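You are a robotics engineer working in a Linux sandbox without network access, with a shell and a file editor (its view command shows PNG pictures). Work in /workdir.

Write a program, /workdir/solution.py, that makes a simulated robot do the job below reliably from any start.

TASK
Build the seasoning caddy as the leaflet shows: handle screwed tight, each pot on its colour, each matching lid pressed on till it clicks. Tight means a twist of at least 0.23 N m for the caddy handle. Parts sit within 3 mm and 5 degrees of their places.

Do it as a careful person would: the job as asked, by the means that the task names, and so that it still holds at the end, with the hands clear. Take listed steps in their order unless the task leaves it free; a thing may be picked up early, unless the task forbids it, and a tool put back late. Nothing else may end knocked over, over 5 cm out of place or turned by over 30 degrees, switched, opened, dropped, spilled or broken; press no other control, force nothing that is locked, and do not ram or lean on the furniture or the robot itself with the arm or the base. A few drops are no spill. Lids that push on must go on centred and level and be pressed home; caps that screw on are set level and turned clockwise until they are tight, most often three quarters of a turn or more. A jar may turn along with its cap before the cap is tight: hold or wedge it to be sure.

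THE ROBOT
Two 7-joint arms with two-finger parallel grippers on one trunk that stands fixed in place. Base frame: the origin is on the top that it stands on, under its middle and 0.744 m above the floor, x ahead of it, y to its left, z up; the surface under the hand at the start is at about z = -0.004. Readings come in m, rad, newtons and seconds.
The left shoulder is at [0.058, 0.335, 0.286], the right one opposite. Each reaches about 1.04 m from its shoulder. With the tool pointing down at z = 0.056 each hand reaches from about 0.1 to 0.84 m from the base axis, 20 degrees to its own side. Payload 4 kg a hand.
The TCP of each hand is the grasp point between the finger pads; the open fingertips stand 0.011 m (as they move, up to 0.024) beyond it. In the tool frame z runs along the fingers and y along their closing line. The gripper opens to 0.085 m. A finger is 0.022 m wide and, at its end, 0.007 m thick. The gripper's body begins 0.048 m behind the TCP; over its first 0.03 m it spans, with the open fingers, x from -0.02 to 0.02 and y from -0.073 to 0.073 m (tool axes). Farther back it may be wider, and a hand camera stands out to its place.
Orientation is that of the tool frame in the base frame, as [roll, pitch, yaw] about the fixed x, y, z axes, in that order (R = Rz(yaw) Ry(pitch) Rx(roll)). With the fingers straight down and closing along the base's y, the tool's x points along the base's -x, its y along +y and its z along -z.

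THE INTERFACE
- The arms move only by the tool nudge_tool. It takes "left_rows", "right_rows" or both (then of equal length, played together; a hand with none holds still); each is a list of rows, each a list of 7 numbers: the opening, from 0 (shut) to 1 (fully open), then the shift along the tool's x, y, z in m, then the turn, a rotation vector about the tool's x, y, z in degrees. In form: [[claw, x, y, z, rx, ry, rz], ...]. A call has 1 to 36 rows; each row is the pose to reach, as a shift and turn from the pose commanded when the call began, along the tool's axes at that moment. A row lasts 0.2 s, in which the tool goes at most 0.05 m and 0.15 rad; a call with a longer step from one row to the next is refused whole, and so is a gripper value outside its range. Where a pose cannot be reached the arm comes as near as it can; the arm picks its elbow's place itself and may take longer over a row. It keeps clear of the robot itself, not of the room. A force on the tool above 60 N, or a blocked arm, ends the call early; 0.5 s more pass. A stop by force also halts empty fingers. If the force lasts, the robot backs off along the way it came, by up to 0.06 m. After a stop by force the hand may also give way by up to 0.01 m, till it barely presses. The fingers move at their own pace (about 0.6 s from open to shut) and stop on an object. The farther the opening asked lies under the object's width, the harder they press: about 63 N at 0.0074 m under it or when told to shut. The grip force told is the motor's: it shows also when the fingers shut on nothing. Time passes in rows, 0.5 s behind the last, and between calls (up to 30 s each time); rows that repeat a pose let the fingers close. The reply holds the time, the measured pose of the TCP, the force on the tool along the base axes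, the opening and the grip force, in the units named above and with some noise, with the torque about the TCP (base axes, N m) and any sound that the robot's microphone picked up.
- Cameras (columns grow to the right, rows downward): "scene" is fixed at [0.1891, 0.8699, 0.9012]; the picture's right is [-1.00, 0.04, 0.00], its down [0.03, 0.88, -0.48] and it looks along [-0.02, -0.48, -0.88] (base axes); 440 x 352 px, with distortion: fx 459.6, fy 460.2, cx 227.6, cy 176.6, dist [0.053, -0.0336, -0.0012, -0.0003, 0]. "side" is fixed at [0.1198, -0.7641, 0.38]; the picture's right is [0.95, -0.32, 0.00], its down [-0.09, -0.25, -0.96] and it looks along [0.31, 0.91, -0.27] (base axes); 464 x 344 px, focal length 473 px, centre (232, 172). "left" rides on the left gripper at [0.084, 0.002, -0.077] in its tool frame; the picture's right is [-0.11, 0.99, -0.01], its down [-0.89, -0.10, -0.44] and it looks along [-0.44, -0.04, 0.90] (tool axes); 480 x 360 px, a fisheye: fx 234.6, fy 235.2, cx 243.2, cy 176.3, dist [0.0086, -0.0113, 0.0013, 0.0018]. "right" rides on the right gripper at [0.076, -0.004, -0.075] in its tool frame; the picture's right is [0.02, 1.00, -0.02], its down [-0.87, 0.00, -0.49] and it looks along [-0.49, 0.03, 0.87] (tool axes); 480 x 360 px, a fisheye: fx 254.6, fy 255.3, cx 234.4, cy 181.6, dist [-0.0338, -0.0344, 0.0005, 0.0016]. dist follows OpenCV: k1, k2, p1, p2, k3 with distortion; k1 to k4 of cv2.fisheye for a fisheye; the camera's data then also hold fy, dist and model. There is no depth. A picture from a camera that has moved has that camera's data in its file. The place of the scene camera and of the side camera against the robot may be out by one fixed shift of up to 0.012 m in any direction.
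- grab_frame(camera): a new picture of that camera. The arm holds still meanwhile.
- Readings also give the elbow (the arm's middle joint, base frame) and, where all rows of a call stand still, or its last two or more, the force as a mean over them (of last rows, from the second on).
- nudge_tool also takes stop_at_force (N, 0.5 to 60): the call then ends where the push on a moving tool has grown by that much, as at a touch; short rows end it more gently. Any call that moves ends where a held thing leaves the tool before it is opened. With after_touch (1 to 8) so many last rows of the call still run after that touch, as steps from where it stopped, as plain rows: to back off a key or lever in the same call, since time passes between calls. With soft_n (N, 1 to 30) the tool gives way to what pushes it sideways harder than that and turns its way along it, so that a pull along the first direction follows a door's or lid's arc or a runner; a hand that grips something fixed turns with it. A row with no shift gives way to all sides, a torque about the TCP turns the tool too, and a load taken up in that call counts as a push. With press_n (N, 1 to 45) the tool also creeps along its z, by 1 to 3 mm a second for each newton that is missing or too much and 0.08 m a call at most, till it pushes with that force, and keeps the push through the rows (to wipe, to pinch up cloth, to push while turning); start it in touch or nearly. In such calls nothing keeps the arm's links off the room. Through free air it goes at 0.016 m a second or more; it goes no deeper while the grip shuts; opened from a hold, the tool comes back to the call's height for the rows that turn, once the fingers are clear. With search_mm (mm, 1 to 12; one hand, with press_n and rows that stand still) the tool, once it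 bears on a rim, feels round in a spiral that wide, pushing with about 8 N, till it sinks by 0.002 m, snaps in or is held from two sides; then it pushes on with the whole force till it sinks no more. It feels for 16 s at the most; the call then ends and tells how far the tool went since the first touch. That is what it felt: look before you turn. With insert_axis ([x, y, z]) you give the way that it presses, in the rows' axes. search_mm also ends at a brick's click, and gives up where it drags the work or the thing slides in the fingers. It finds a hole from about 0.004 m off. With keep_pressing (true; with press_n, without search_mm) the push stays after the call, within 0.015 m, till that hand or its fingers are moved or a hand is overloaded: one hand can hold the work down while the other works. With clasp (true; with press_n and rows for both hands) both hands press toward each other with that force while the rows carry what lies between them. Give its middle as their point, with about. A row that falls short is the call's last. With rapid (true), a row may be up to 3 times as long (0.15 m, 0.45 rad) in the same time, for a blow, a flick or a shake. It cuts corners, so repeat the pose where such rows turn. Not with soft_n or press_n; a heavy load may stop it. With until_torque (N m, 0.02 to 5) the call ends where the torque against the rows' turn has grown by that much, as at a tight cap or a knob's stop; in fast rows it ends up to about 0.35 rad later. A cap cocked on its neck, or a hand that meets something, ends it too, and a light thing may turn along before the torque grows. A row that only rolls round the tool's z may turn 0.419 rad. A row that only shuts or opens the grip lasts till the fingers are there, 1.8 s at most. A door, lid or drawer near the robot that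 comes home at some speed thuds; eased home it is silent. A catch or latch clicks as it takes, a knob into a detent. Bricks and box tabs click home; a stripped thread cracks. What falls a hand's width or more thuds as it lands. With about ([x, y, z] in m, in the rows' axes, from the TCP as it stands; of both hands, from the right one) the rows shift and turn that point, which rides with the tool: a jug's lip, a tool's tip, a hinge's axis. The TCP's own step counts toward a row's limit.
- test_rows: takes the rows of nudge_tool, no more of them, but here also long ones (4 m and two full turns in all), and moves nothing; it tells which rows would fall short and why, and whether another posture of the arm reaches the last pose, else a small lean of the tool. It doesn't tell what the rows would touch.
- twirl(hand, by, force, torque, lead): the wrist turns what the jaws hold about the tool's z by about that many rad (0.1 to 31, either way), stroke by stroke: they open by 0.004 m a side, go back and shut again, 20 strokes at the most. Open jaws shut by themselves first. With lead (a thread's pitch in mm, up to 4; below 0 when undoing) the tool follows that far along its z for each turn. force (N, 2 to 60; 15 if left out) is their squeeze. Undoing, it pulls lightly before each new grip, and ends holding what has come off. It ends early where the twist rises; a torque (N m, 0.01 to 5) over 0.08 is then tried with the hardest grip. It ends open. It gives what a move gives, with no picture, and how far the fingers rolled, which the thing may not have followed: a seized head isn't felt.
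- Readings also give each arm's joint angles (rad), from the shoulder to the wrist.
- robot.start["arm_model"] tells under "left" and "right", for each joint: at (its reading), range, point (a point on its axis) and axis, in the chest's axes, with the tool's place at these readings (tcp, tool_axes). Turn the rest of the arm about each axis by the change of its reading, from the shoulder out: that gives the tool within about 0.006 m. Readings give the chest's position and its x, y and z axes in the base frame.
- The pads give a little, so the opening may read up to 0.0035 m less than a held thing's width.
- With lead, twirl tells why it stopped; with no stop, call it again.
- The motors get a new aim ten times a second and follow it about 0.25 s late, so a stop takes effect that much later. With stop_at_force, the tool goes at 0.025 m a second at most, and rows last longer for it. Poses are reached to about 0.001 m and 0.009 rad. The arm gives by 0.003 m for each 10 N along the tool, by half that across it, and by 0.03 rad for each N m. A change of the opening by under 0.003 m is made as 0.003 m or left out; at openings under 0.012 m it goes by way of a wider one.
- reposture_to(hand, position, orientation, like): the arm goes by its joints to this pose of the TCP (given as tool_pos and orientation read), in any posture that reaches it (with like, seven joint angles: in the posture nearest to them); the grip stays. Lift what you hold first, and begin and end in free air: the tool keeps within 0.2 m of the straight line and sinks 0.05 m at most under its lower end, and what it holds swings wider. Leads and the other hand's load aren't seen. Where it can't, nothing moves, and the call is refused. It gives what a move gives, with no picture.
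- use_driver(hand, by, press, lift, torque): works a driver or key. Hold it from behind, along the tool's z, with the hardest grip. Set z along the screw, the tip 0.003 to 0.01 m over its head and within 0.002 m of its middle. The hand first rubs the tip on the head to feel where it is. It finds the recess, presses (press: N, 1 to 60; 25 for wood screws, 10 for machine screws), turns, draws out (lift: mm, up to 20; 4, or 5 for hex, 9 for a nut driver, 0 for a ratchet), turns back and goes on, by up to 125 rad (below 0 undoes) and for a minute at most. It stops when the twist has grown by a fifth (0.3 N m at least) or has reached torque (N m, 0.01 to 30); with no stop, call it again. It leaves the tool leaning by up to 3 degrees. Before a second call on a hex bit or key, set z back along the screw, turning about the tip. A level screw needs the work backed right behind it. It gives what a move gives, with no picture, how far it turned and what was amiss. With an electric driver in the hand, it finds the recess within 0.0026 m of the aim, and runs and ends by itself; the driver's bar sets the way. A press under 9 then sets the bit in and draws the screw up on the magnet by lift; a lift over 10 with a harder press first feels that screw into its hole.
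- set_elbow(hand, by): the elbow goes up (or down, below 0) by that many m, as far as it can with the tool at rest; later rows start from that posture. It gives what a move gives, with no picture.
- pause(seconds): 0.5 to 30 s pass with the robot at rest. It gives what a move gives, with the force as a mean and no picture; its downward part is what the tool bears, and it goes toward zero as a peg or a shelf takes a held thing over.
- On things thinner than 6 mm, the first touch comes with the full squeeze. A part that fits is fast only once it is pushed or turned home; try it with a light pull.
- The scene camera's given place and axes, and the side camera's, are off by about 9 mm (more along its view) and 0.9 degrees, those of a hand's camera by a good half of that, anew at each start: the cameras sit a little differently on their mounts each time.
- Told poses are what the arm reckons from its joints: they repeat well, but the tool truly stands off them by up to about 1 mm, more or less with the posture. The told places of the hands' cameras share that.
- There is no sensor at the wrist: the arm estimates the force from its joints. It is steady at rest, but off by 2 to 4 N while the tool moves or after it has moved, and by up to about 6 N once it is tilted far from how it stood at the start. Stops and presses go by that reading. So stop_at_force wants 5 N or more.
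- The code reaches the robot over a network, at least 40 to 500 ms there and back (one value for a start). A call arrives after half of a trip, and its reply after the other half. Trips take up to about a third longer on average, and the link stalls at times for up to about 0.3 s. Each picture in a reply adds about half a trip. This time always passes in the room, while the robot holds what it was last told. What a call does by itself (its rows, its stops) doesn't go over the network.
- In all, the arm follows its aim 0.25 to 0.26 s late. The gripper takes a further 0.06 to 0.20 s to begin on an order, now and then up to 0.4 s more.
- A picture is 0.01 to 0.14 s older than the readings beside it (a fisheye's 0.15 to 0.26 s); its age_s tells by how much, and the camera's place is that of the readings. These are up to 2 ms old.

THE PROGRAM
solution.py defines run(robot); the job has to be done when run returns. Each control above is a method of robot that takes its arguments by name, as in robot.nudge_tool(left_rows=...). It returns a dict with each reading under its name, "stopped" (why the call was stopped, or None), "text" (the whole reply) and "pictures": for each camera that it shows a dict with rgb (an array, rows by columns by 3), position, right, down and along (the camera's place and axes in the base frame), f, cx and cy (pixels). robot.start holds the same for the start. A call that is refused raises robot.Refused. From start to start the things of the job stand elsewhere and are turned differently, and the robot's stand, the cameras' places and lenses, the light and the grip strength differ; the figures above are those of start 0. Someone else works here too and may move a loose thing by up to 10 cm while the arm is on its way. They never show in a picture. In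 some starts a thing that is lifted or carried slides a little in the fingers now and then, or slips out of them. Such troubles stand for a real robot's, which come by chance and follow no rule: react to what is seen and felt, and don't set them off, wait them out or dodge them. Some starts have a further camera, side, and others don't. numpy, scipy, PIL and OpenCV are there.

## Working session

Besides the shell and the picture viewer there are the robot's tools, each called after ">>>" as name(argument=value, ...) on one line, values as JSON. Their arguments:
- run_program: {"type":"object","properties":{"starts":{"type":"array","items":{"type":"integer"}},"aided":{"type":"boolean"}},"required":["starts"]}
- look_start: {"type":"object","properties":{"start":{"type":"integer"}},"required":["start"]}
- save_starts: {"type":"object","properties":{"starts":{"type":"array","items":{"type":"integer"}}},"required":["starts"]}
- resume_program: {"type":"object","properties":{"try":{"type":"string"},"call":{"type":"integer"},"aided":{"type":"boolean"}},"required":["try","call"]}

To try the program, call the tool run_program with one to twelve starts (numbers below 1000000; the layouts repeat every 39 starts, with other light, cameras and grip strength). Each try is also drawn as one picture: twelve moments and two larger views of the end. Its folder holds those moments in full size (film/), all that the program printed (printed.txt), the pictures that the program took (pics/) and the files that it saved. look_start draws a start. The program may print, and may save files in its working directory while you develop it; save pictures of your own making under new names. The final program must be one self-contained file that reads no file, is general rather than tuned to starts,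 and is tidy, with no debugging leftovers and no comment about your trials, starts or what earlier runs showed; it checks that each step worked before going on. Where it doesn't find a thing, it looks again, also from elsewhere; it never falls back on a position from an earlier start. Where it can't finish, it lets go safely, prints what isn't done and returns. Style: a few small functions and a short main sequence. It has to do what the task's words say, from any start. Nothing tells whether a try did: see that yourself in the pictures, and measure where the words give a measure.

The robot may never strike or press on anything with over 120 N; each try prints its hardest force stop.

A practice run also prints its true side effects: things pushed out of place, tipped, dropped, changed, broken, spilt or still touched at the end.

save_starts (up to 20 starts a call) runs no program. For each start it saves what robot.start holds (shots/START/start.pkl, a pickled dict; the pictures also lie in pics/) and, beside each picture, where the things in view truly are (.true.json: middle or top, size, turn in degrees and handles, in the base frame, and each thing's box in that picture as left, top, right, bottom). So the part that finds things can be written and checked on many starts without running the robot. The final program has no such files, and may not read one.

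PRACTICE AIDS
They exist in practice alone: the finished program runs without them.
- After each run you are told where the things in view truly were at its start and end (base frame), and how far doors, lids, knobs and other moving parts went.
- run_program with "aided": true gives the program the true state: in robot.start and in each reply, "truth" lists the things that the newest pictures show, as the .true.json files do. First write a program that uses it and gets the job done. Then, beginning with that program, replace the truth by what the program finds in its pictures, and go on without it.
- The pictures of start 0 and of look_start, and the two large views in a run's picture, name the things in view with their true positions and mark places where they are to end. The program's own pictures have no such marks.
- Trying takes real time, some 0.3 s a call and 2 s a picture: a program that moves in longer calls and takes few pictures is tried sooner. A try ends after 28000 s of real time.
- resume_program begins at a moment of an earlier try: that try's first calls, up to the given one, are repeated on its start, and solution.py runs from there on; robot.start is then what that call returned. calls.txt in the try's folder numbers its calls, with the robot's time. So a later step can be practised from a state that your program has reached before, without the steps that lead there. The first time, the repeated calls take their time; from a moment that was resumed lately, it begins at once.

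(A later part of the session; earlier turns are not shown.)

>>> run_program(starts=[62,53,58,49,41,44,50,55,68,70], aided=true)

```text
start 62: the program ran to its end; ended at 1854 s after 925 calls; force stops 0; side effects: none; picture: runs/019_start62/film.png
truly, at the start (base frame, m): caddy base middle [0.302, -0.229, 0.048], turned -92.0 degrees; wooden spacer middle [0.166, -0.202, 0.01], turned 71.0 degrees; four hole plate middle [0.369, -0.461, 0.02], turned -163.0 degrees; red seasoning pot middle [0.155, 0.007, 0.021], turned -90.0 degrees; white seasoning pot middle [0.238, 0.138, 0.032], turned 78.0 degrees; green seasoning pot middle [0.449, -0.306, 0.038], turned -172.0 degrees; yellow seasoning pot middle [0.438, 0.045, 0.038], turned -13.0 degrees; caddy handle middle [0.198, -0.381, 0.018], turned -69.0 degrees; red pot lid middle [0.143, -0.532, 0.012], turned -36.0 degrees; white pot lid middle [0.177, -0.285, 0.012], turned 12.0 degrees; green pot lid middle [0.429, -0.111, 0.022], turned -65.0 degrees; yellow pot lid middle [0.385, 0.166, 0.012], turned -83.0 degrees; caddy leaflet middle [0.567, -0.652, 0.129], turned -90.0 degrees; bamboo board middle [0.334, -0.23, 0.004], turned -92.0 degrees
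truly, at the end (base frame, m): caddy base middle [0.302, -0.225, 0.048], turned -87.0 degrees; wooden spacer middle [0.302, -0.226, 0.037], turned 7.0 degrees; four hole plate middle [0.302, -0.226, 0.061], turned 2.0 degrees; red seasoning pot middle [0.267, -0.193, 0.05], turned 44.0 degrees; white seasoning pot middle [0.271, -0.261, 0.05], turned -144.0 degrees; green seasoning pot middle [0.336, -0.257, 0.05], turned 140.0 degrees; yellow seasoning pot middle [0.333, -0.192, 0.05], turned 29.0 degrees; caddy handle middle [0.302, -0.225, 0.106], turned 152.0 degrees; red pot lid middle [0.267, -0.193, 0.087], turned -155.0 degrees; white pot lid middle [0.271, -0.261, 0.087], turned -155.0 degrees; green pot lid middle [0.336, -0.257, 0.087], turned -55.0 degrees; yellow pot lid middle [0.333, -0.192, 0.087], turned -89.0 degrees; bamboo board middle [0.336, -0.229, 0.004], turned -92.0 degrees; yellow t-shirt middle [0.319, 0.356, 0.03], its own corners (two of the hem, then the upper outer ends) [[0.321, 0.277, 0.0], [0.315, 0.349, 0.0], [0.42, 0.401, -0.001], [0.24, 0.305, -0.001]], the middle of its top edge [0.346, 0.439, 0.003], 21% lying open
The handle: it slipped out of the fingers.
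The caddy is built.
real 1948 cpu 136 MB 251

start 53: the program ran to its end; ended at 4194 s after 1755 calls; force stops 0; side effects: none; picture: runs/019_start53/film.png
truly, at the start (base frame, m): caddy base middle [0.297, 0.329, 0.047], turned -78.0 degrees; wooden spacer middle [0.185, 0.239, 0.008], turned -104.0 degrees; four hole plate middle [0.36, 0.019, 0.018], turned -36.0 degrees; red seasoning pot middle [0.18, 0.488, 0.025], turned -48.0 degrees; white seasoning pot middle [0.303, 0.599, 0.036], turned 160.0 degrees; green seasoning pot middle [0.275, 0.686, 0.025], turned -132.0 degrees; yellow seasoning pot middle [0.175, 0.659, 0.025], turned -26.0 degrees; caddy handle middle [0.323, 0.209, 0.02], turned 20.0 degrees; red pot lid middle [0.209, -0.037, 0.01], turned 10.0 degrees; white pot lid middle [0.312, 0.456, 0.02], turned -83.0 degrees; green pot lid middle [0.454, 0.43, 0.02], turned 18.0 degrees; yellow pot lid middle [0.43, 0.498, 0.02], turned 3.0 degrees; yellow t-shirt middle [0.297, 0.885, 0.028], its own corners (two of the hem, then the upper outer ends) [[0.305, 0.806, -0.003], [0.293, 0.878, -0.003], [0.394, 0.937, -0.003], [0.222, 0.827, -0.003]], the middle of its top edge [0.317, 0.969, 0.001], 21% lying open; caddy leaflet middle [0.618, -0.136, 0.133], turned -87.0 degrees; bamboo board middle [0.346, 0.318, 0.001], turned -88.0 degrees; tea towel middle [0.33, -0.265, 0.016], its own corners [[0.361, -0.181, 0.007], [0.44, -0.307, 0.003], [0.308, -0.293, 0.044], [0.266, -0.162, -0.003]], 27% lying open
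truly, at the end (base frame, m): caddy base middle [0.299, 0.33, 0.047], turned -80.0 degrees; wooden spacer middle [0.299, 0.331, 0.036], turned -23.0 degrees; four hole plate middle [0.299, 0.33, 0.06], turned -81.0 degrees; red seasoning pot middle [0.26, 0.358, 0.049], turned -19.0 degrees; white seasoning pot middle [0.271, 0.292, 0.049], turned 31.0 degrees; green seasoning pot middle [0.339, 0.302, 0.049], turned -48.0 degrees; yellow seasoning pot middle [0.327, 0.368, 0.049], turned 67.0 degrees; caddy handle middle [0.299, 0.33, 0.106], turned -144.0 degrees; red pot lid middle [0.26, 0.358, 0.087], turned 72.0 degrees; white pot lid middle [0.28, 0.051, 0.02], turned -83.0 degrees; green pot lid middle [0.339, 0.302, 0.087], turned 27.0 degrees; yellow pot lid middle [0.327, 0.368, 0.087], turned -147.0 degrees; bamboo board middle [0.349, 0.318, 0.001], turned -88.0 degrees; tea towel middle [0.33, -0.265, 0.016], its own corners [[0.361, -0.181, 0.007], [0.44, -0.307, 0.003], [0.308, -0.293, 0.044], [0.266, -0.162, -0.003]], 27% lying open; caddy leaflet middle [0.618, -0.136, 0.133], turned -87.0 degrees
The spacer: it slipped out of the fingers.
The plate: it slipped out of the fingers.
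The white pot: it slipped out of the fingers.
The white pot: it is not where it was.
The white pot: the left arm stopped short.
The white lid: it slipped out of the fingers.
The white lid: it is not in its place.
The white lid: it is not in its place.
The white lid: it is not in its place.
The white lid: it is not in its place.
The white lid: it is not in its place.
The white lid: it is not in its place.
The white lid: it does not go on.
The white lid: it does not go on.
Stopped, as the white lid keeps failing. Not done: install the white lid.
real 4375 cpu 285 MB 294

start 58: the program ran to its end; ended at 3630 s after 1642 calls; force stops 0; side effects: none; picture: runs/019_start58/film.png
truly, at the start (base frame, m): caddy base middle [0.285, 0.327, 0.048], turned -75.0 degrees; wooden spacer middle [0.262, 0.103, 0.02], turned 134.0 degrees; four hole plate middle [0.377, 0.08, 0.019], turned 97.0 degrees; yellow seasoning pot middle [0.46, 0.416, 0.033], turned -33.0 degrees; white seasoning pot middle [0.37, 0.63, 0.037], turned -30.0 degrees; red seasoning pot middle [0.269, 0.505, 0.037], turned -103.0 degrees; green seasoning pot middle [0.353, 0.5, 0.037], turned -133.0 degrees; caddy handle middle [0.186, 0.184, 0.015], turned 118.0 degrees; yellow pot lid middle [0.208, 0.698, 0.011], turned -111.0 degrees; white pot lid middle [0.196, 0.441, 0.021], turned 147.0 degrees; red pot lid middle [0.196, -0.046, 0.011], turned 64.0 degrees; green pot lid middle [0.347, 0.189, 0.021], turned -100.0 degrees; caddy leaflet middle [0.607, -0.08, 0.135], turned -87.0 degrees; bamboo board middle [0.321, 0.313, 0.002], turned -87.0 degrees; tea towel middle [0.319, -0.259, 0.017], its own corners [[0.348, -0.174, 0.007], [0.429, -0.298, 0.004], [0.297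, -0.287, 0.045], [0.252, -0.157, -0.003]], 27% lying open
truly, at the end (base frame, m): caddy base middle [0.284, 0.328, 0.048], turned -76.0 degrees; wooden spacer middle [0.284, 0.328, 0.037], turned -114.0 degrees; four hole plate middle [0.284, 0.328, 0.061], turned -167.0 degrees; yellow seasoning pot middle [0.242, 0.353, 0.051], turned 97.0 degrees; white seasoning pot middle [0.258, 0.286, 0.051], turned -119.0 degrees; red seasoning pot middle [0.325, 0.303, 0.051], turned 27.0 degrees; green seasoning pot middle [0.311, 0.37, 0.051], turned 90.0 degrees; caddy handle middle [0.284, 0.328, 0.109], turned -15.0 degrees; yellow pot lid middle [0.242, 0.353, 0.089], turned 167.0 degrees; white pot lid middle [0.365, 0.047, 0.021], turned -22.0 degrees; red pot lid middle [0.325, 0.303, 0.089], turned -140.0 degrees; green pot lid middle [0.311, 0.37, 0.089], turned -69.0 degrees; caddy leaflet middle [0.607, -0.08, 0.135], turned -87.0 degrees; tea towel middle [0.319, -0.259, 0.017], its own corners [[0.348, -0.174, 0.007], [0.429, -0.298, 0.004], [0.297, -0.287, 0.045], [0.252, -0.157, -0.003]], 27% lying open; bamboo board middle [0.322, 0.313, 0.002], turned -87.0 degrees
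The green pot: it slipped out of the fingers.
The white pot: it slipped out of the fingers.
The white pot: the right arm stopped short.
The green lid: it slipped out of the fingers.
The red lid: it slipped out of the fingers.
The white lid: it slipped out of the fingers.
The white lid: the fingers missed it.
The white lid: the fingers missed it.
The white lid: the fingers missed it.
The white lid: the fingers missed it.
The white lid: it has been moved.
The white lid: the fingers missed it.
The white lid: it is beside its place.
The white lid: it does not go on.
Stopped, as the white lid keeps failing. Not done: install the white lid.
real 3909 cpu 437 MB 258

start 49: the program ran to its end; ended at 3277 s after 1239 calls; force stops 0; side effects: cd spacer was dropped, not set down; picture: runs/019_start49/film.png
truly, at the start (base frame, m): caddy base middle [0.298, 0.287, 0.049], turned -98.0 degrees; wooden spacer middle [0.242, 0.052, 0.02], turned -23.0 degrees; four hole plate middle [0.357, 0.04, 0.019], turned -7.0 degrees; green seasoning pot middle [0.427, 0.39, 0.038], turned -74.0 degrees; white seasoning pot middle [0.241, 0.658, 0.028], turned -21.0 degrees; yellow seasoning pot middle [0.445, 0.476, 0.038], turned -30.0 degrees; red seasoning pot middle [0.164, 0.417, 0.028], turned 28.0 degrees; caddy handle middle [0.169, 0.103, 0.014], turned 144.0 degrees; green pot lid middle [0.139, -0.012, 0.011], turned -130.0 degrees; white pot lid middle [0.154, 0.337, 0.011], turned -9.0 degrees; yellow pot lid middle [0.408, 0.591, 0.021], turned 146.0 degrees; red pot lid middle [0.441, 0.22, 0.021], turned 49.0 degrees; caddy leaflet middle [0.559, -0.143, 0.12], turned -89.0 degrees; bamboo board middle [0.319, 0.279, 0.001], turned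 -91.0 degrees
truly, at the end (base frame, m): caddy base middle [0.298, 0.287, 0.049], turned -98.0 degrees; wooden spacer middle [0.309, 0.091, 0.02], turned 137.0 degrees; four hole plate middle [0.357, 0.04, 0.019], turned -7.0 degrees; green seasoning pot middle [0.427, 0.39, 0.038], turned -74.0 degrees; white seasoning pot middle [0.241, 0.658, 0.028], turned -21.0 degrees; yellow seasoning pot middle [0.445, 0.476, 0.038], turned -30.0 degrees; red seasoning pot middle [0.164, 0.417, 0.028], turned 28.0 degrees; caddy handle middle [0.169, 0.103, 0.014], turned 144.0 degrees; green pot lid middle [0.139, -0.012, 0.011], turned -130.0 degrees; white pot lid middle [0.154, 0.337, 0.011], turned -9.0 degrees; yellow pot lid middle [0.408, 0.591, 0.021], turned 146.0 degrees; red pot lid middle [0.441, 0.22, 0.021], turned 49.0 degrees; bamboo board middle [0.319, 0.279, 0.001], turned -91.0 degrees; caddy leaflet middle [0.559, -0.143, 0.12], turned -89.0 degrees
The spacer: it slipped out of the fingers.
The spacer: it is not where it was.
The spacer: it is not where it was.
The spacer: no hand can get at it.
The spacer: it is not where it was.
The spacer: it is not where it was.
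The spacer: it is not where it was.
The spacer: it is not where it was.
The spacer: it is not where it was.
Stopped, as the spacer keeps failing. Not done: install the spacer, install the plate, install the handle, tighten the handle, install the green pot, install the red pot, install the yellow pot, install the white pot, install the green lid, install the red lid, install the yellow lid, install the white lid.
real 3222 cpu 663 MB 347

start 41: the program ran to its end; ended at 2024 s after 1011 calls; force stops 0; side effects: none; picture: runs/019_start41/film.png
truly, at the start (base frame, m): caddy base middle [0.336, -0.255, 0.047], turned -85.0 degrees; wooden spacer middle [0.231, -0.446, 0.009], turned -11.0 degrees; four hole plate middle [0.444, -0.493, 0.019], turned 105.0 degrees; yellow seasoning pot middle [0.469, -0.337, 0.036], turned -63.0 degrees; white seasoning pot middle [0.409, 0.103, 0.025], turned -166.0 degrees; red seasoning pot middle [0.47, -0.071, 0.036], turned 49.0 degrees; green seasoning pot middle [0.229, -0.069, 0.036], turned 117.0 degrees; caddy handle middle [0.199, -0.259, 0.009], turned 111.0 degrees; yellow pot lid middle [0.234, 0.116, 0.01], turned 158.0 degrees; white pot lid middle [0.185, -0.165, 0.01], turned 109.0 degrees; red pot lid middle [0.34, -0.629, 0.01], turned -10.0 degrees; green pot lid middle [0.476, -0.163, 0.021], turned 95.0 degrees; bamboo board middle [0.37, -0.252, 0.002], turned -85.0 degrees; yellow t-shirt middle [0.269, 0.316, 0.028], its own corners (two of the hem, then the upper outer ends) [[0.282, 0.238, -0.002], [0.266, 0.309, -0.002], [0.361, 0.376, -0.003], [0.198, 0.253, -0.003]], the middle of its top edge [0.282, 0.402, 0.001], 21% lying open; caddy leaflet middle [0.672,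 -0.688, 0.126], turned -81.0 degrees
truly, at the end (base frame, m): caddy base middle [0.333, -0.257, 0.047], turned -85.0 degrees; wooden spacer middle [0.332, -0.257, 0.036], turned 103.0 degrees; four hole plate middle [0.332, -0.257, 0.06], turned -175.0 degrees; yellow seasoning pot middle [0.295, -0.227, 0.049], turned -118.0 degrees; white seasoning pot middle [0.301, -0.294, 0.049], turned -96.0 degrees; red seasoning pot middle [0.368, -0.287, 0.049], turned -169.0 degrees; green seasoning pot middle [0.363, -0.221, 0.049], turned 111.0 degrees; caddy handle middle [0.333, -0.257, 0.105], turned 90.0 degrees; yellow pot lid middle [0.295, -0.227, 0.086], turned -163.0 degrees; white pot lid middle [0.301, -0.294, 0.086], turned 65.0 degrees; red pot lid middle [0.368, -0.287, 0.086], turned 48.0 degrees; green pot lid middle [0.363, -0.221, 0.086], turned 170.0 degrees; bamboo board middle [0.372, -0.251, 0.002], turned -85.0 degrees
The spacer: it slipped out of the fingers.
The handle: it has been moved.
The handle: it slipped out of the fingers.
The green pot: (put aside for practice).
The green lid: (put aside for practice).
The caddy is built.
real 2072 cpu 181 MB 256

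start 44: the program ran to its end; ended at 2575 s after 1266 calls; force stops 0; side effects: none; picture: runs/019_start44/film.png
truly, at the start (base frame, m): caddy base middle [0.309, 0.115, 0.047], turned -92.0 degrees; wooden spacer middle [0.166, -0.085, 0.007], turned 89.0 degrees; four hole plate middle [0.394, -0.246, 0.017], turned 30.0 degrees; yellow seasoning pot middle [0.444, -0.008, 0.036], turned 96.0 degrees; white seasoning pot middle [0.454, 0.257, 0.036], turned -19.0 degrees; green seasoning pot middle [0.276, 0.352, 0.036], turned -102.0 degrees; red seasoning pot middle [0.191, 0.103, 0.025], turned -92.0 degrees; caddy handle middle [0.179, -0.116, 0.008], turned -43.0 degrees; yellow pot lid middle [0.365, 0.459, 0.011], turned 26.0 degrees; white pot lid middle [0.226, 0.238, 0.02], turned -108.0 degrees; green pot lid middle [0.485, 0.124, 0.017], turned -70.0 degrees; red pot lid middle [0.187, -0.208, 0.011], turned 61.0 degrees; bamboo board middle [0.347, 0.09, 0.0], turned -92.0 degrees; yellow t-shirt middle [0.335, 0.659, 0.027], its own corners (two of the hem, then the upper outer ends) [[0.337, 0.579, -0.004], [0.33, 0.652, -0.004], [0.435, 0.705, -0.004], [0.256, 0.606, -0.004]], the middle of its top edge [0.36, 0.742, 0.0], 21% lying open
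truly, at the end (base frame, m): caddy base middle [0.31, 0.121, 0.047], turned -92.0 degrees; wooden spacer middle [0.31, 0.121, 0.036], turned 144.0 degrees; four hole plate middle [0.311, 0.121, 0.06], turned 178.0 degrees; yellow seasoning pot middle [0.275, 0.158, 0.05], turned 61.0 degrees; white seasoning pot middle [0.273, 0.087, 0.05], turned 122.0 degrees; green seasoning pot middle [0.344, 0.085, 0.05], turned 172.0 degrees; red seasoning pot middle [0.346, 0.154, 0.05], turned -17.0 degrees; caddy handle middle [0.31, 0.121, 0.108], turned -110.0 degrees; yellow pot lid middle [0.275, 0.158, 0.089], turned -155.0 degrees; white pot lid middle [0.273, 0.087, 0.089], turned 176.0 degrees; green pot lid middle [0.344, 0.085, 0.089], turned -95.0 degrees; red pot lid middle [0.346, 0.154, 0.089], turned 127.0 degrees; bamboo board middle [0.348, 0.092, 0.0], turned -92.0 degrees; yellow t-shirt middle [0.335, 0.659, 0.027], its own corners (two of the hem, then the upper outer ends) [[0.337, 0.579, -0.004], [0.33, 0.652, -0.004], [0.435, 0.705, -0.004], [0.256, 0.606, -0.004]], the middle of its top edge [0.36, 0.742, 0.0], 21% lying open
The spacer: it slipped out of the fingers.
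The spacer: it is not where it was.
The plate: it slipped out of the fingers.
The green pot: it slipped out of the fingers.
The yellow pot: it slipped out of the fingers.
The green lid: it slipped out of the fingers.
The yellow lid: it slipped out of the fingers.
The caddy is built.
real 2623 cpu 298 MB 337

start 50: the program ran to its end; ended at 4986 s after 1854 calls; force stops 0; side effects: cd plate was dropped, not set down; cd pot white was dropped, not set down; cd pot green was dropped, not set down; picture: runs/019_start50/film.png
truly, at the start (base frame, m): caddy base middle [0.341, -0.227, 0.05], turned -80.0 degrees; wooden spacer middle [0.276, -0.346, 0.019], turned -59.0 degrees; four hole plate middle [0.442, -0.479, 0.017], turned -179.0 degrees; green seasoning pot middle [0.491, -0.314, 0.038], turned 33.0 degrees; white seasoning pot middle [0.295, 0.079, 0.038], turned -56.0 degrees; yellow seasoning pot middle [0.45, -0.032, 0.038], turned 13.0 degrees; red seasoning pot middle [0.177, -0.034, 0.027], turned -125.0 degrees; caddy handle middle [0.166, -0.117, 0.009], turned 139.0 degrees; green pot lid middle [0.303, -0.432, 0.02], turned -3.0 degrees; white pot lid middle [0.403, -0.356, 0.02], turned 88.0 degrees; yellow pot lid middle [0.209, 0.123, 0.009], turned -157.0 degrees; red pot lid middle [0.329, -0.612, 0.009], turned 23.0 degrees; caddy leaflet middle [0.682, -0.667, 0.132], turned -87.0 degrees; bamboo board middle [0.374, -0.23, -0.001], turned -85.0 degrees; tea towel middle [0.384, -0.813, 0.014], its own corners [[0.411, -0.728, 0.004], [0.496, -0.849, 0.001], [0.363, -0.842, 0.042], [0.315, -0.713, -0.005]], 27% lying open
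truly, at the end (base frame, m): caddy base middle [0.347, -0.215, 0.05], turned -78.0 degrees; wooden spacer middle [0.347, -0.215, 0.038], turned -175.0 degrees; four hole plate middle [0.347, -0.215, 0.064], turned -168.0 degrees; green seasoning pot middle [0.406, -0.536, 0.031], turned 136.0 degrees; white seasoning pot middle [0.318, -0.259, 0.053], turned 154.0 degrees; yellow seasoning pot middle [0.393, -0.245, 0.053], turned 87.0 degrees; red seasoning pot middle [0.376, -0.17, 0.053], turned 1.0 degrees; caddy handle middle [0.347, -0.215, 0.117], turned 151.0 degrees; green pot lid middle [0.303, -0.185, 0.035], turned -171.0 degrees; white pot lid middle [0.406, -0.354, 0.02], turned 88.0 degrees; yellow pot lid middle [0.209, 0.123, 0.009], turned -157.0 degrees; red pot lid middle [0.328, -0.612, 0.009], turned 23.0 degrees; caddy leaflet middle [0.682, -0.667, 0.132], turned -87.0 degrees; yellow t-shirt middle [0.3, 0.334, 0.026], its own corners (two of the hem, then the upper outer ends) [[0.311, 0.256, -0.005], [0.296, 0.327, -0.005], [0.394, 0.391, -0.005], [0.228, 0.274, -0.005]], the middle of its top edge [0.315, 0.42, -0.001], 21% lying open; tea towel middle [0.384, -0.813, 0.014], its own corners [[0.411, -0.728, 0.004], [0.496, -0.849, 0.001], [0.363, -0.842, 0.042], [0.315, -0.713, -0.005]], 27% lying open; bamboo board middle [0.377, -0.229, -0.001], turned -86.0 degrees
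The plate: it slipped out of the fingers.
The handle: it slipped out of the fingers.
The green pot: it slipped out of the fingers.
The white pot: it slipped out of the fingers.
The green lid: it slipped out of the fingers.
The green lid: it is not where it was.
The green lid: it has been moved.
The green lid: it is not where it was.
The green lid: it has been moved.
The green lid: it sits badly in the fingers.
The green lid: it is not in its place.
The green lid: it is not where it was.
The green lid: it is not where it was.
Stopped, as the green lid keeps failing. Not done: install the green lid, install the red lid, install the yellow lid, install the white lid.
real 5374 cpu 1243 MB 295

start 55: the program ran to its end; ended at 4138 s after 1695 calls; force stops 0; side effects: none; picture: runs/019_start55/film.png
truly, at the start (base frame, m): caddy base middle [0.27, 0.091, 0.048], turned -94.0 degrees; wooden spacer middle [0.216, -0.069, 0.02], turned 40.0 degrees; four hole plate middle [0.315, -0.162, 0.019], turned -175.0 degrees; red seasoning pot middle [0.157, 0.307, 0.026], turned 55.0 degrees; white seasoning pot middle [0.302, 0.481, 0.026], turned -68.0 degrees; yellow seasoning pot middle [0.302, 0.376, 0.037], turned -88.0 degrees; green seasoning pot middle [0.413, 0.285, 0.037], turned -173.0 degrees; caddy handle middle [0.142, -0.117, 0.016], turned 180.0 degrees; red pot lid middle [0.185, -0.252, 0.013], turned 136.0 degrees; white pot lid middle [0.152, -0.026, 0.018], turned -99.0 degrees; yellow pot lid middle [0.406, 0.36, 0.022], turned -42.0 degrees; green pot lid middle [0.436, 0.025, 0.017], turned -38.0 degrees; bamboo board middle [0.3, 0.108, 0.003], turned -94.0 degrees; yellow t-shirt middle [0.306, 0.646, 0.029],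 its own corners (two of the hem, then the upper outer ends) [[0.306, 0.567, -0.001], [0.302, 0.64, -0.001], [0.407, 0.69, -0.002], [0.226, 0.596, -0.002]], the middle of its top edge [0.333, 0.729, 0.002], 21% lying open
truly, at the end (base frame, m): caddy base middle [0.27, 0.091, 0.048], turned -91.0 degrees; wooden spacer middle [0.27, 0.09, 0.037], turned -69.0 degrees; four hole plate middle [0.271, 0.091, 0.061], turned -2.0 degrees; red seasoning pot middle [0.238, 0.126, 0.052], turned -105.0 degrees; white seasoning pot middle [0.236, 0.057, 0.05], turned -173.0 degrees; yellow seasoning pot middle [0.304, 0.056, 0.05], turned -76.0 degrees; green seasoning pot middle [0.305, 0.122, 0.05], turned -150.0 degrees; caddy handle middle [0.27, 0.091, 0.106], turned 14.0 degrees; red pot lid middle [0.251, -0.187, 0.022], turned 28.0 degrees; white pot lid middle [0.148, -0.024, 0.017], turned -99.0 degrees; yellow pot lid middle [0.408, 0.362, 0.022], turned -42.0 degrees; green pot lid middle [0.305, 0.122, 0.088], turned -114.0 degrees; tea towel middle [0.235, -0.502, 0.018], its own corners [[0.274, -0.421, 0.008], [0.341, -0.553, 0.005], [0.211, -0.528, 0.046], [0.181, -0.393, -0.002]], 27% lying open; caddy leaflet middle [0.535, -0.386, 0.14], turned -93.0 degrees; bamboo board middle [0.302, 0.11, 0.003], turned -95.0 degrees
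The spacer: it slipped out of the fingers.
The spacer: it is not where it was.
The plate: it slipped out of the fingers.
The red pot: it slipped out of the fingers.
The white pot: (put aside for practice).
The red lid: it slipped out of the fingers.
The red lid: it does not go on.
The red lid: it does not go on.
The red lid: it does not go on.
The red lid: it does not go on.
The red lid: it does not go on.
The red lid: it does not go on.
The red lid: it does not go on.
The red lid: it does not go on.
Stopped, as the red lid keeps failing. Not done: install the red lid, install the yellow lid, install the white lid.
real 4677 cpu 359 MB 337

start 68: the program ran to its end; ended at 3578 s after 1527 calls; force stops 1, the hardest at 94 N; side effects: none; picture: runs/019_start68/film.png
truly, at the start (base frame, m): caddy base middle [0.301, 0.148, 0.055], turned -87.0 degrees; wooden spacer middle [0.172, 0.001, 0.01], turned 72.0 degrees; four hole plate middle [0.355, -0.178, 0.023], turned 176.0 degrees; yellow seasoning pot middle [0.477, 0.169, 0.039], turned -131.0 degrees; white seasoning pot middle [0.394, 0.496, 0.032], turned -86.0 degrees; green seasoning pot middle [0.183, 0.393, 0.032], turned 104.0 degrees; red seasoning pot middle [0.165, 0.245, 0.032], turned 173.0 degrees; caddy handle middle [0.173, 0.126, 0.014], turned -151.0 degrees; yellow pot lid middle [0.43, 0.029, 0.026], turned -113.0 degrees; white pot lid middle [0.369, 0.274, 0.026], turned 120.0 degrees; green pot lid middle [0.289, 0.303, 0.026], turned 116.0 degrees; red pot lid middle [0.22, -0.216, 0.02], turned 62.0 degrees; bamboo board middle [0.33, 0.131, 0.005], turned -93.0 degrees; yellow t-shirt middle [0.331, 0.7, 0.032], its own corners (two of the hem, then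 the upper outer ends) [[0.331, 0.621, 0.001], [0.326, 0.693, 0.001], [0.432, 0.744, 0.001], [0.251, 0.649, 0.001]], the middle of its top edge [0.358, 0.782, 0.005], 21% lying open
truly, at the end (base frame, m): caddy base middle [0.302, 0.149, 0.055], turned -86.0 degrees; wooden spacer middle [0.301, 0.149, 0.043], turned -109.0 degrees; four hole plate middle [0.302, 0.15, 0.069], turned -176.0 degrees; yellow seasoning pot middle [0.263, 0.185, 0.058], turned -143.0 degrees; white seasoning pot middle [0.267, 0.108, 0.058], turned 96.0 degrees; green seasoning pot middle [0.343, 0.113, 0.058], turned -9.0 degrees; red seasoning pot middle [0.337, 0.189, 0.058], turned 118.0 degrees; caddy handle middle [0.302, 0.149, 0.12], turned 69.0 degrees; yellow pot lid middle [0.263, 0.185, 0.099], turned 109.0 degrees; white pot lid middle [0.267, 0.108, 0.099], turned 72.0 degrees; green pot lid middle [0.343, 0.113, 0.099], turned 76.0 degrees; red pot lid middle [0.337, 0.189, 0.099], turned -18.0 degrees; bamboo board middle [0.331, 0.133, 0.005], turned -93.0 degrees; tea towel middle [0.262, -0.448, 0.02], its own corners [[0.301, -0.367, 0.01], [0.369, -0.499, 0.007], [0.238, -0.474, 0.048], [0.207, -0.34, 0.001]], 27% lying open; caddy leaflet middle [0.614, -0.329, 0.139], turned -93.0 degrees
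The spacer: it slipped out of the fingers.
The spacer: it has been moved.
The spacer: something is in the fingers' way.
The spacer: it is not where it was.
The spacer: the left arm stopped short.
The handle: it slipped out of the fingers.
The handle: it is not where it was.
The red pot: it slipped out of the fingers.
The red lid: it slipped out of the fingers.
The caddy is built.
real 3734 cpu 565 MB 349

start 70: the program ran to its end; ended at 4513 s after 1894 calls; force stops 2, the hardest at 118 N; side effects: pressed on corner shelves with the arm or base; picture: runs/019_start70/film.png
truly, at the start (base frame, m): caddy base middle [0.321, 0.129, 0.042], turned -95.0 degrees; wooden spacer middle [0.225, -0.035, 0.001], turned 90.0 degrees; four hole plate middle [0.422, -0.114, 0.013], turned 2.0 degrees; red seasoning pot middle [0.211, 0.019, 0.021], turned -164.0 degrees; white seasoning pot middle [0.451, 0.294, 0.032], turned -102.0 degrees; yellow seasoning pot middle [0.41, 0.408, 0.032], turned 38.0 degrees; green seasoning pot middle [0.443, 0.18, 0.032], turned -105.0 degrees; caddy handle middle [0.25, -0.117, 0.01], turned 180.0 degrees; red pot lid middle [0.474, 0.087, 0.016], turned -165.0 degrees; white pot lid middle [0.187, 0.249, 0.006], turned -17.0 degrees; yellow pot lid middle [0.293, -0.212, 0.016], turned 7.0 degrees; green pot lid middle [0.316, 0.345, 0.016], turned 129.0 degrees; bamboo board middle [0.36, 0.124, -0.003], turned -85.0 degrees; yellow t-shirt middle [0.283, 0.688, 0.023], its own corners (two of the hem, then the upper outer ends) [[0.294, 0.61, -0.007], [0.28, 0.681, -0.007], [0.377, 0.745, -0.007], [0.211, 0.627, -0.007]], the middle of its top edge [0.298, 0.773, -0.003], 21% lying open
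truly, at the end (base frame, m): caddy base middle [0.32, 0.126, 0.042], turned -95.0 degrees; wooden spacer middle [0.32, 0.127, 0.032], turned -119.0 degrees; four hole plate middle [0.32, 0.126, 0.056], turned -95.0 degrees; red seasoning pot middle [0.289, 0.162, 0.045], turned 3.0 degrees; white seasoning pot middle [-2.279, 0.387, -0.724], turned -177.0 degrees; yellow seasoning pot middle [0.351, 0.09, 0.045], turned -152.0 degrees; green seasoning pot middle [0.357, 0.158, 0.045], turned -73.0 degrees; caddy handle middle [0.32, 0.126, 0.103], turned -18.0 degrees; red pot lid middle [0.476, 0.086, 0.016], turned -165.0 degrees; white pot lid middle [0.169, 0.305, 0.006], turned -39.0 degrees; yellow pot lid middle [0.295, -0.214, 0.016], turned 7.0 degrees; green pot lid middle [0.32, 0.344, 0.016], turned 128.0 degrees; yellow t-shirt middle [0.283, 0.688, 0.023], its own corners (two of the hem, then the upper outer ends) [[0.294, 0.61, -0.007], [0.28, 0.681, -0.007], [0.377, 0.745, -0.007], [0.211, 0.627, -0.007]], the middle of its top edge [0.298, 0.773, -0.003], 21% lying open; caddy leaflet middle [0.707, -0.353, 0.127], turned -87.0 degrees; bamboo board middle [0.362, 0.123, -0.003], turned -85.0 degrees
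The plate: it slipped out of the fingers.
The plate: it slipped out of the fingers.
The handle: (put aside for practice).
The red pot: it slipped out of the fingers.
The red pot: it is not where it was.
The red pot: it slipped out of the fingers.
The white pot: it slipped out of the fingers.
The white pot: it is not where it was.
The white pot: it is not where it was.
The white pot: it is not where it was.
The white pot: it is not where it was.
The white pot: the left arm stopped short.
The white pot: the right hand cannot look there.
The white pot: the right hand cannot look there.
The white pot: the right hand cannot look there.
Stopped, as the white pot keeps failing. Not done: install the white pot, install the green lid, install the red lid, install the yellow lid, install the white lid.
real 4920 cpu 1243 MB 335
```

```bash
cd /workdir && wc -l src/*.py && cat build.sh && cat src/10_*.py src/20_*.py
```

```text
  107 src/10_geometry.py
  195 src/20_arm.py
  159 src/30_parts.py
  290 src/40_vision.py
  114 src/50_plans.py
  204 src/60_bench.py
  286 src/70_steps.py
 1355 total
#!/bin/bash
cd /workdir
if [ "$1" = final ]; then cat src/*.py | grep -v '# DEV$' > solution.py; else cat src/*.py $1 dev/spy.py > solution.py; fi
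python3 -m py_compile solution.py && wc -l solution.py
"""Builds the seasoning caddy: spacer, plate, handle, then the pots and their lids."""
import collections
import contextlib
import copy
import functools
import itertools
import re

import cv2
import numpy as np
from scipy import ndimage, spatial
from scipy.spatial.transform import Rotation

MM = 0.001
X, Y, Z = np.eye(3)
DOWN = np.diag([-1.0, 1.0, -1.0, 1.0])


class Trouble(Exception):
    """A step did not work out."""


class Missing(Trouble):
    """A part has to be looked for."""


class Blocked(Trouble):
    """An arm cannot go where it should."""


# ---------------------------------------------------------------- poses (4 x 4 matrices, singly or stacked)

def norm(v):
    return np.sqrt(np.einsum("...i,...i", v, v))


def unit(v):
    return v / (norm(v)[..., None] + 1e-12)


def rigid(offset, rotvec):
    offset, rotvec = np.broadcast_arrays(offset, rotvec)
    pose = np.tile(np.eye(4), offset.shape[:-1] + (1, 1))
    pose[..., :3, :3] = Rotation.from_rotvec(rotvec.reshape(-1, 3) * 1.0).as_matrix().reshape(offset.shape + (3,))
    pose[..., :3, 3] = offset
    return pose


def shift(offset):
    return rigid(offset, np.zeros(3))


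def turn(axis, degrees):
    return rigid(np.zeros(3), np.radians(degrees)[..., None] * axis)


def about(point, motion):
    return shift(point) @ motion @ shift(-point)


def inv(pose):
    return np.linalg.inv(pose)


def origin(pose):
    return pose[..., :3, 3]


def axis_of(pose):
    return pose[..., :3, 2]


def rotated(pose, vectors):
    return vectors @ np.swapaxes(pose[..., :3, :3], -1, -2)


def placed(pose, points):
    return rotated(pose, points) + pose[..., None, :3, 3]


def rotvec_of(pose):
    return Rotation.from_matrix(pose[..., :3, :3]).as_rotvec()


def angle(a, b):
    return np.degrees(np.arctan2(norm(np.cross(a, b)), np.sum(a * b, -1)))


def swing(a, b):
    """The shortest turn that takes direction a to direction b."""
    return turn(unit(np.cross(a, b)), angle(a, b))


def heading(v):
    return np.degrees(np.arctan2(v[..., 1], v[..., 0]))


def compass(degrees):
    return turn(Z, degrees)[..., :3, 0]


def wrap(degrees, period=360):
    return (degrees + period / 2) % period - period / 2


def grid(*values):
    return [g.ravel() for g in np.meshgrid(*values, indexing="ij")]


# ---------------------------------------------------------------- the arms

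FULL_OPENING = 0.085
TRAVEL_HEIGHT = 0.26


def yaw_of(tool):
    return heading((swing(axis_of(tool), -Z) @ tool @ DOWN)[..., :3, 0])


class Arm:
    def __init__(self, robot, name):
        self.robot, self.name = robot, name
        self.side = 1 if name == "left" else -1
        model = robot.start["arm_model"][name]
        joints = np.array(model["point"] + [model["tcp"]]) + robot.start["chest position"]
        self.shoulder = np.r_[joints[0, :2], joints[1, 2]]
        self.upper, self.fore, self.hand = norm(np.diff(joints[1::2], axis=0))
        self.limits = np.array(model["range"]).T
        self.pose = self.load = None
        self.read(robot.start)
        self.aim, self.opening = self.pose, min(self.width, FULL_OPENING)
        self.mount = inv(self.pose) @ camera_pose(robot.start["pictures"][name])
        self.mount_error = np.eye(4)
        self.palette = dict(zip(COLOURS + ("wood",), TINTS))

    def read(self, reply):
        """Takes in the readings. The part in the fingers goes along with the hand."""
        value, before = lambda key: np.array(reply[f"{self.name}_{key}"]), self.pose
        self.pose = rigid(value("tool_pos"), Rotation.from_euler("xyz", value("orientation")).as_rotvec())
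        self.force, self.twist = value("contact_force"), value("ft_torque")[2]
        self.width, self.pinch = float(value("gripper_width")), float(value("grasp_force"))
        if reply.get("stopped") or "out of reach" in reply["text"]:
            self.aim = self.pose
        if self.load:
            self.load.pose = self.pose @ inv(before) @ self.load.pose
            self.load.clicked |= bool(re.search("heard.*(snap|click)", reply["text"]))
            if self.width < self.opening + 0.001 or "left the tool" in reply["text"]:
                self.load = None
                raise Trouble("it slipped out of the fingers")
        return reply

    def wrist(self, pose):
        return origin(pose) - self.hand * axis_of(pose) - self.shoulder

    def overhead(self, pose):
        """The pose lifted to the travel height, made more upright on the way, and drawn back from the arm's column."""
        out, lift = (origin(pose) - self.shoulder) * (X + Y), (TRAVEL_HEIGHT - origin(pose)).clip(0) * Z
        upright = about(origin(pose), swing(axis_of(pose), axis_of(pose) - 5 * lift))
        return shift(lift + unit(out) * (0.2 - norm(out)[..., None]).clip(0)) @ upright @ pose

    def posture(self, poses):
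        """Joint angles with the elbow up, for a stack of tool poses."""
        wrist = self.wrist(poses)
        cosine = (norm(wrist) ** 2 - self.upper ** 2 - self.fore ** 2) / (2 * self.upper * self.fore)
        elbow = np.arccos(np.clip(cosine, -1, 1))
        pitch = np.radians(angle(Z, wrist)) - np.arctan2(np.sin(elbow), self.upper / self.fore + np.cos(elbow))
        rest = inv(turn(Z, heading(wrist)) @ turn(Y, np.degrees(pitch + elbow))) @ poses @ turn(Z, 180)
        roll = wrap(heading(axis_of(rest)), 180)
        rest = turn(Z, -roll) @ rest
        bend, twist = np.arctan2(rest[..., 0, 2], rest[..., 2, 2]), np.arctan2(rest[..., 1, 0], rest[..., 1, 1])
        return np.stack([-self.side * np.radians(heading(wrist)), pitch, 0 * pitch, elbow,
                         self.side * np.radians(roll), bend, self.side * twist], -1)

    def reaches(self, poses):
        """Which poses, also when lifted, keep the wrist bent down, the joints off their stops and the hand off both columns."""
        poses = np.array([poses, self.overhead(poses)])
        angles = self.posture(poses)
        low, high = self.limits + [[.1, .1, .1, .4, .1, .1, .25], [-.1, -.1, -.1, -.02, -.1, -.1, -.25]]
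        low[4:6], high[4] = (-1.4, 0.2), 1.4
        hand = placed(poses, np.outer([-0.05, -0.15, -self.hand], Z))[..., :2]
        clear = (norm(hand - self.shoulder[:2]) > [.09, .12, .19]) & (norm(hand - self.shoulder[:2] * [1, -1]) > [.15, .18, .21])
        return ((angles > low) & (angles < high)).all((0, 2)) & clear.all((0, 2))

    def call(self, control, **arguments):
        try:
            return self.read(getattr(self.robot, control)(**arguments))
        except self.robot.Refused as refusal:
            self.aim = self.pose
            raise Blocked(f"the {self.name} arm cannot go there") from refusal

    def follow(self, poses, **options):
        """Goes through the poses, one a row. Tells whether a touch ended the move."""
        for first in range(0, len(poses), 33):
            chunk = np.array(poses[first:first + 33])
            steps, self.aim = inv(self.aim) @ chunk, chunk[-1]
            rows = np.c_[np.full(len(steps), self.opening / FULL_OPENING), origin(steps), np.degrees(rotvec_of(steps))]
            reply = self.call("nudge_tool", **{self.name + "_rows": rows.round(6).tolist()}, **options)
            if "out of reach" in reply["text"] or reply["stopped"] and not options:
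                raise Blocked(f"the {self.name} arm stopped short")
            if reply["stopped"]:
                return True
        return False

    def move(self, goal, step=0.04, **options):
        """Goes straight to the goal."""
        way = inv(self.aim) @ goal
        rows = int(max(norm(origin(way)) / step, norm(rotvec_of(way)) / 0.09)) + 1
        part = np.arange(1, rows + 1)[:, None] / rows
        return self.follow(self.aim @ rigid(part * origin(way), part * rotvec_of(way)), **options)

    def route(self, goal, rows):
        """Poses on the way to the goal that stay off the arm's own column and the end stop of its wrist."""
        ends = np.array([self.aim, goal])
        part = np.arange(rows + 1) / rows
        blend = lambda pair: pair[0] + np.multiply.outer(part, pair[1] - pair[0])
        reach = origin(ends) - self.shoulder
        radius = np.maximum(norm(blend(reach)[:, :2]), min(0.3, *norm(reach[:, :2])))
        leans = swing(-Z, blend(axis_of(turn(Z, -heading(reach)) @ ends))) @ DOWN
        poses = shift(self.shoulder) @ turn(Z, blend(heading(reach))) @ shift(np.outer(radius, X) + blend(reach) * Z) @ leans
        return poses @ turn(Z, self.side * np.degrees(blend(self.posture(ends)) - self.posture(poses))[:, 6])

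    def legs(self, goal, metres, radians):
        """The route, in steps that are no longer than this."""
        route = self.route(goal, 50)
        steps = inv(route[:-1]) @ route[1:]
        count = 50 * max(norm(origin(steps) / metres).max(), norm(rotvec_of(steps) / radians).max())
        return self.route(goal, int(count) + 1)[1:]

    def rise(self):
        """Goes up to the travel height; where that is barred, with a step toward the open middle of the table."""
        for aside in (0, 0.04, 0.08):
            if origin(self.aim)[2] < TRAVEL_HEIGHT - 0.005:
                outward = unit((0.35 * X + self.shoulder / 3 - origin(self.aim)) * (X + Y))
                with contextlib.suppress(Blocked):
                    self.move(self.overhead(shift(aside * outward) @ self.aim))

    def travel(self, goal):
        """Goes up, across with the elbow up, and down to the goal."""
        self.rise()
        for via in self.legs(self.overhead(goal), 0.3, (0.7, 0.7, 2.5)):
            try:
                self.aim = via
                self.call("reposture_to", hand=self.name, position=origin(via).tolist(), like=self.posture(via).tolist(),
                          orientation=Rotation.from_matrix(via[:3, :3]).as_euler("xyz").tolist())
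            except Blocked:
                self.follow(self.legs(via, 0.044, 0.09))
        if origin(goal)[2] < TRAVEL_HEIGHT:
            self.move(goal)

    def grip(self, opening):
        self.opening, self.load = np.clip(opening, 0, FULL_OPENING), None
        self.follow([self.aim])

    def squeeze(self, part, by=0.005):
        """Shuts the fingers on the part, farther where that gives only a weak grip."""
        self.grip(part.width() - by)
        if abs(self.width - part.width() + 0.001) > 0.003:
            raise Trouble("the fingers missed it")
        if self.pinch < 30:
            self.grip(self.opening - 0.005)
        self.load = part

    def touch(self, goal, step=0.002):
        """Feels its way down to the goal. Tells whether it met something."""
        idle = self.force
        met = self.move(goal, step, stop_at_force=8)
        self.ease(idle)
        return met

    def pressing(self, newtons):
        return {"press_n": newtons, "insert_axis": rotated(inv(self.aim), -Z).round(4).tolist()}

    def press(self, newtons, **options):
        idle = self.force
        self.follow([self.aim] * 10, **self.pressing(newtons), **options)
        self.ease(idle)
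        self.aim = self.pose

    def screw(self, turns, limit):
        """Presses down and makes the turns, or stops where the twist reaches the limit. Returns the twist at the end."""
        idle, pressing = self.force, self.pressing(min(max(0.5 * self.pinch, 16), 30))
        self.follow([self.aim] * 6, **pressing)
        twist = limit if self.follow(turns @ self.aim, **pressing, until_torque=limit) else self.twist
        self.ease(idle)
        return twist

    def ease(self, idle):
        """Backs off upward until the force is about the idle one again."""
        for _ in range(3):
            if self.force[2] - idle[2] > 4:
                self.move(shift(0.0004 * (self.force - idle) * Z) @ self.aim, 0.005)
        self.aim = shift(origin(self.pose - self.aim) * Z) @ self.aim

    def look(self):
        self.follow([self.aim])
        return View(self, self.robot.grab_frame(camera=self.name)["pictures"][self.name])


def camera_pose(picture):
    pose = np.eye(4)
    pose[:3] = np.array([picture[key] for key in ("right", "down", "along", "position")]).T
    return rigid(origin(pose), rotvec_of(pose))
```

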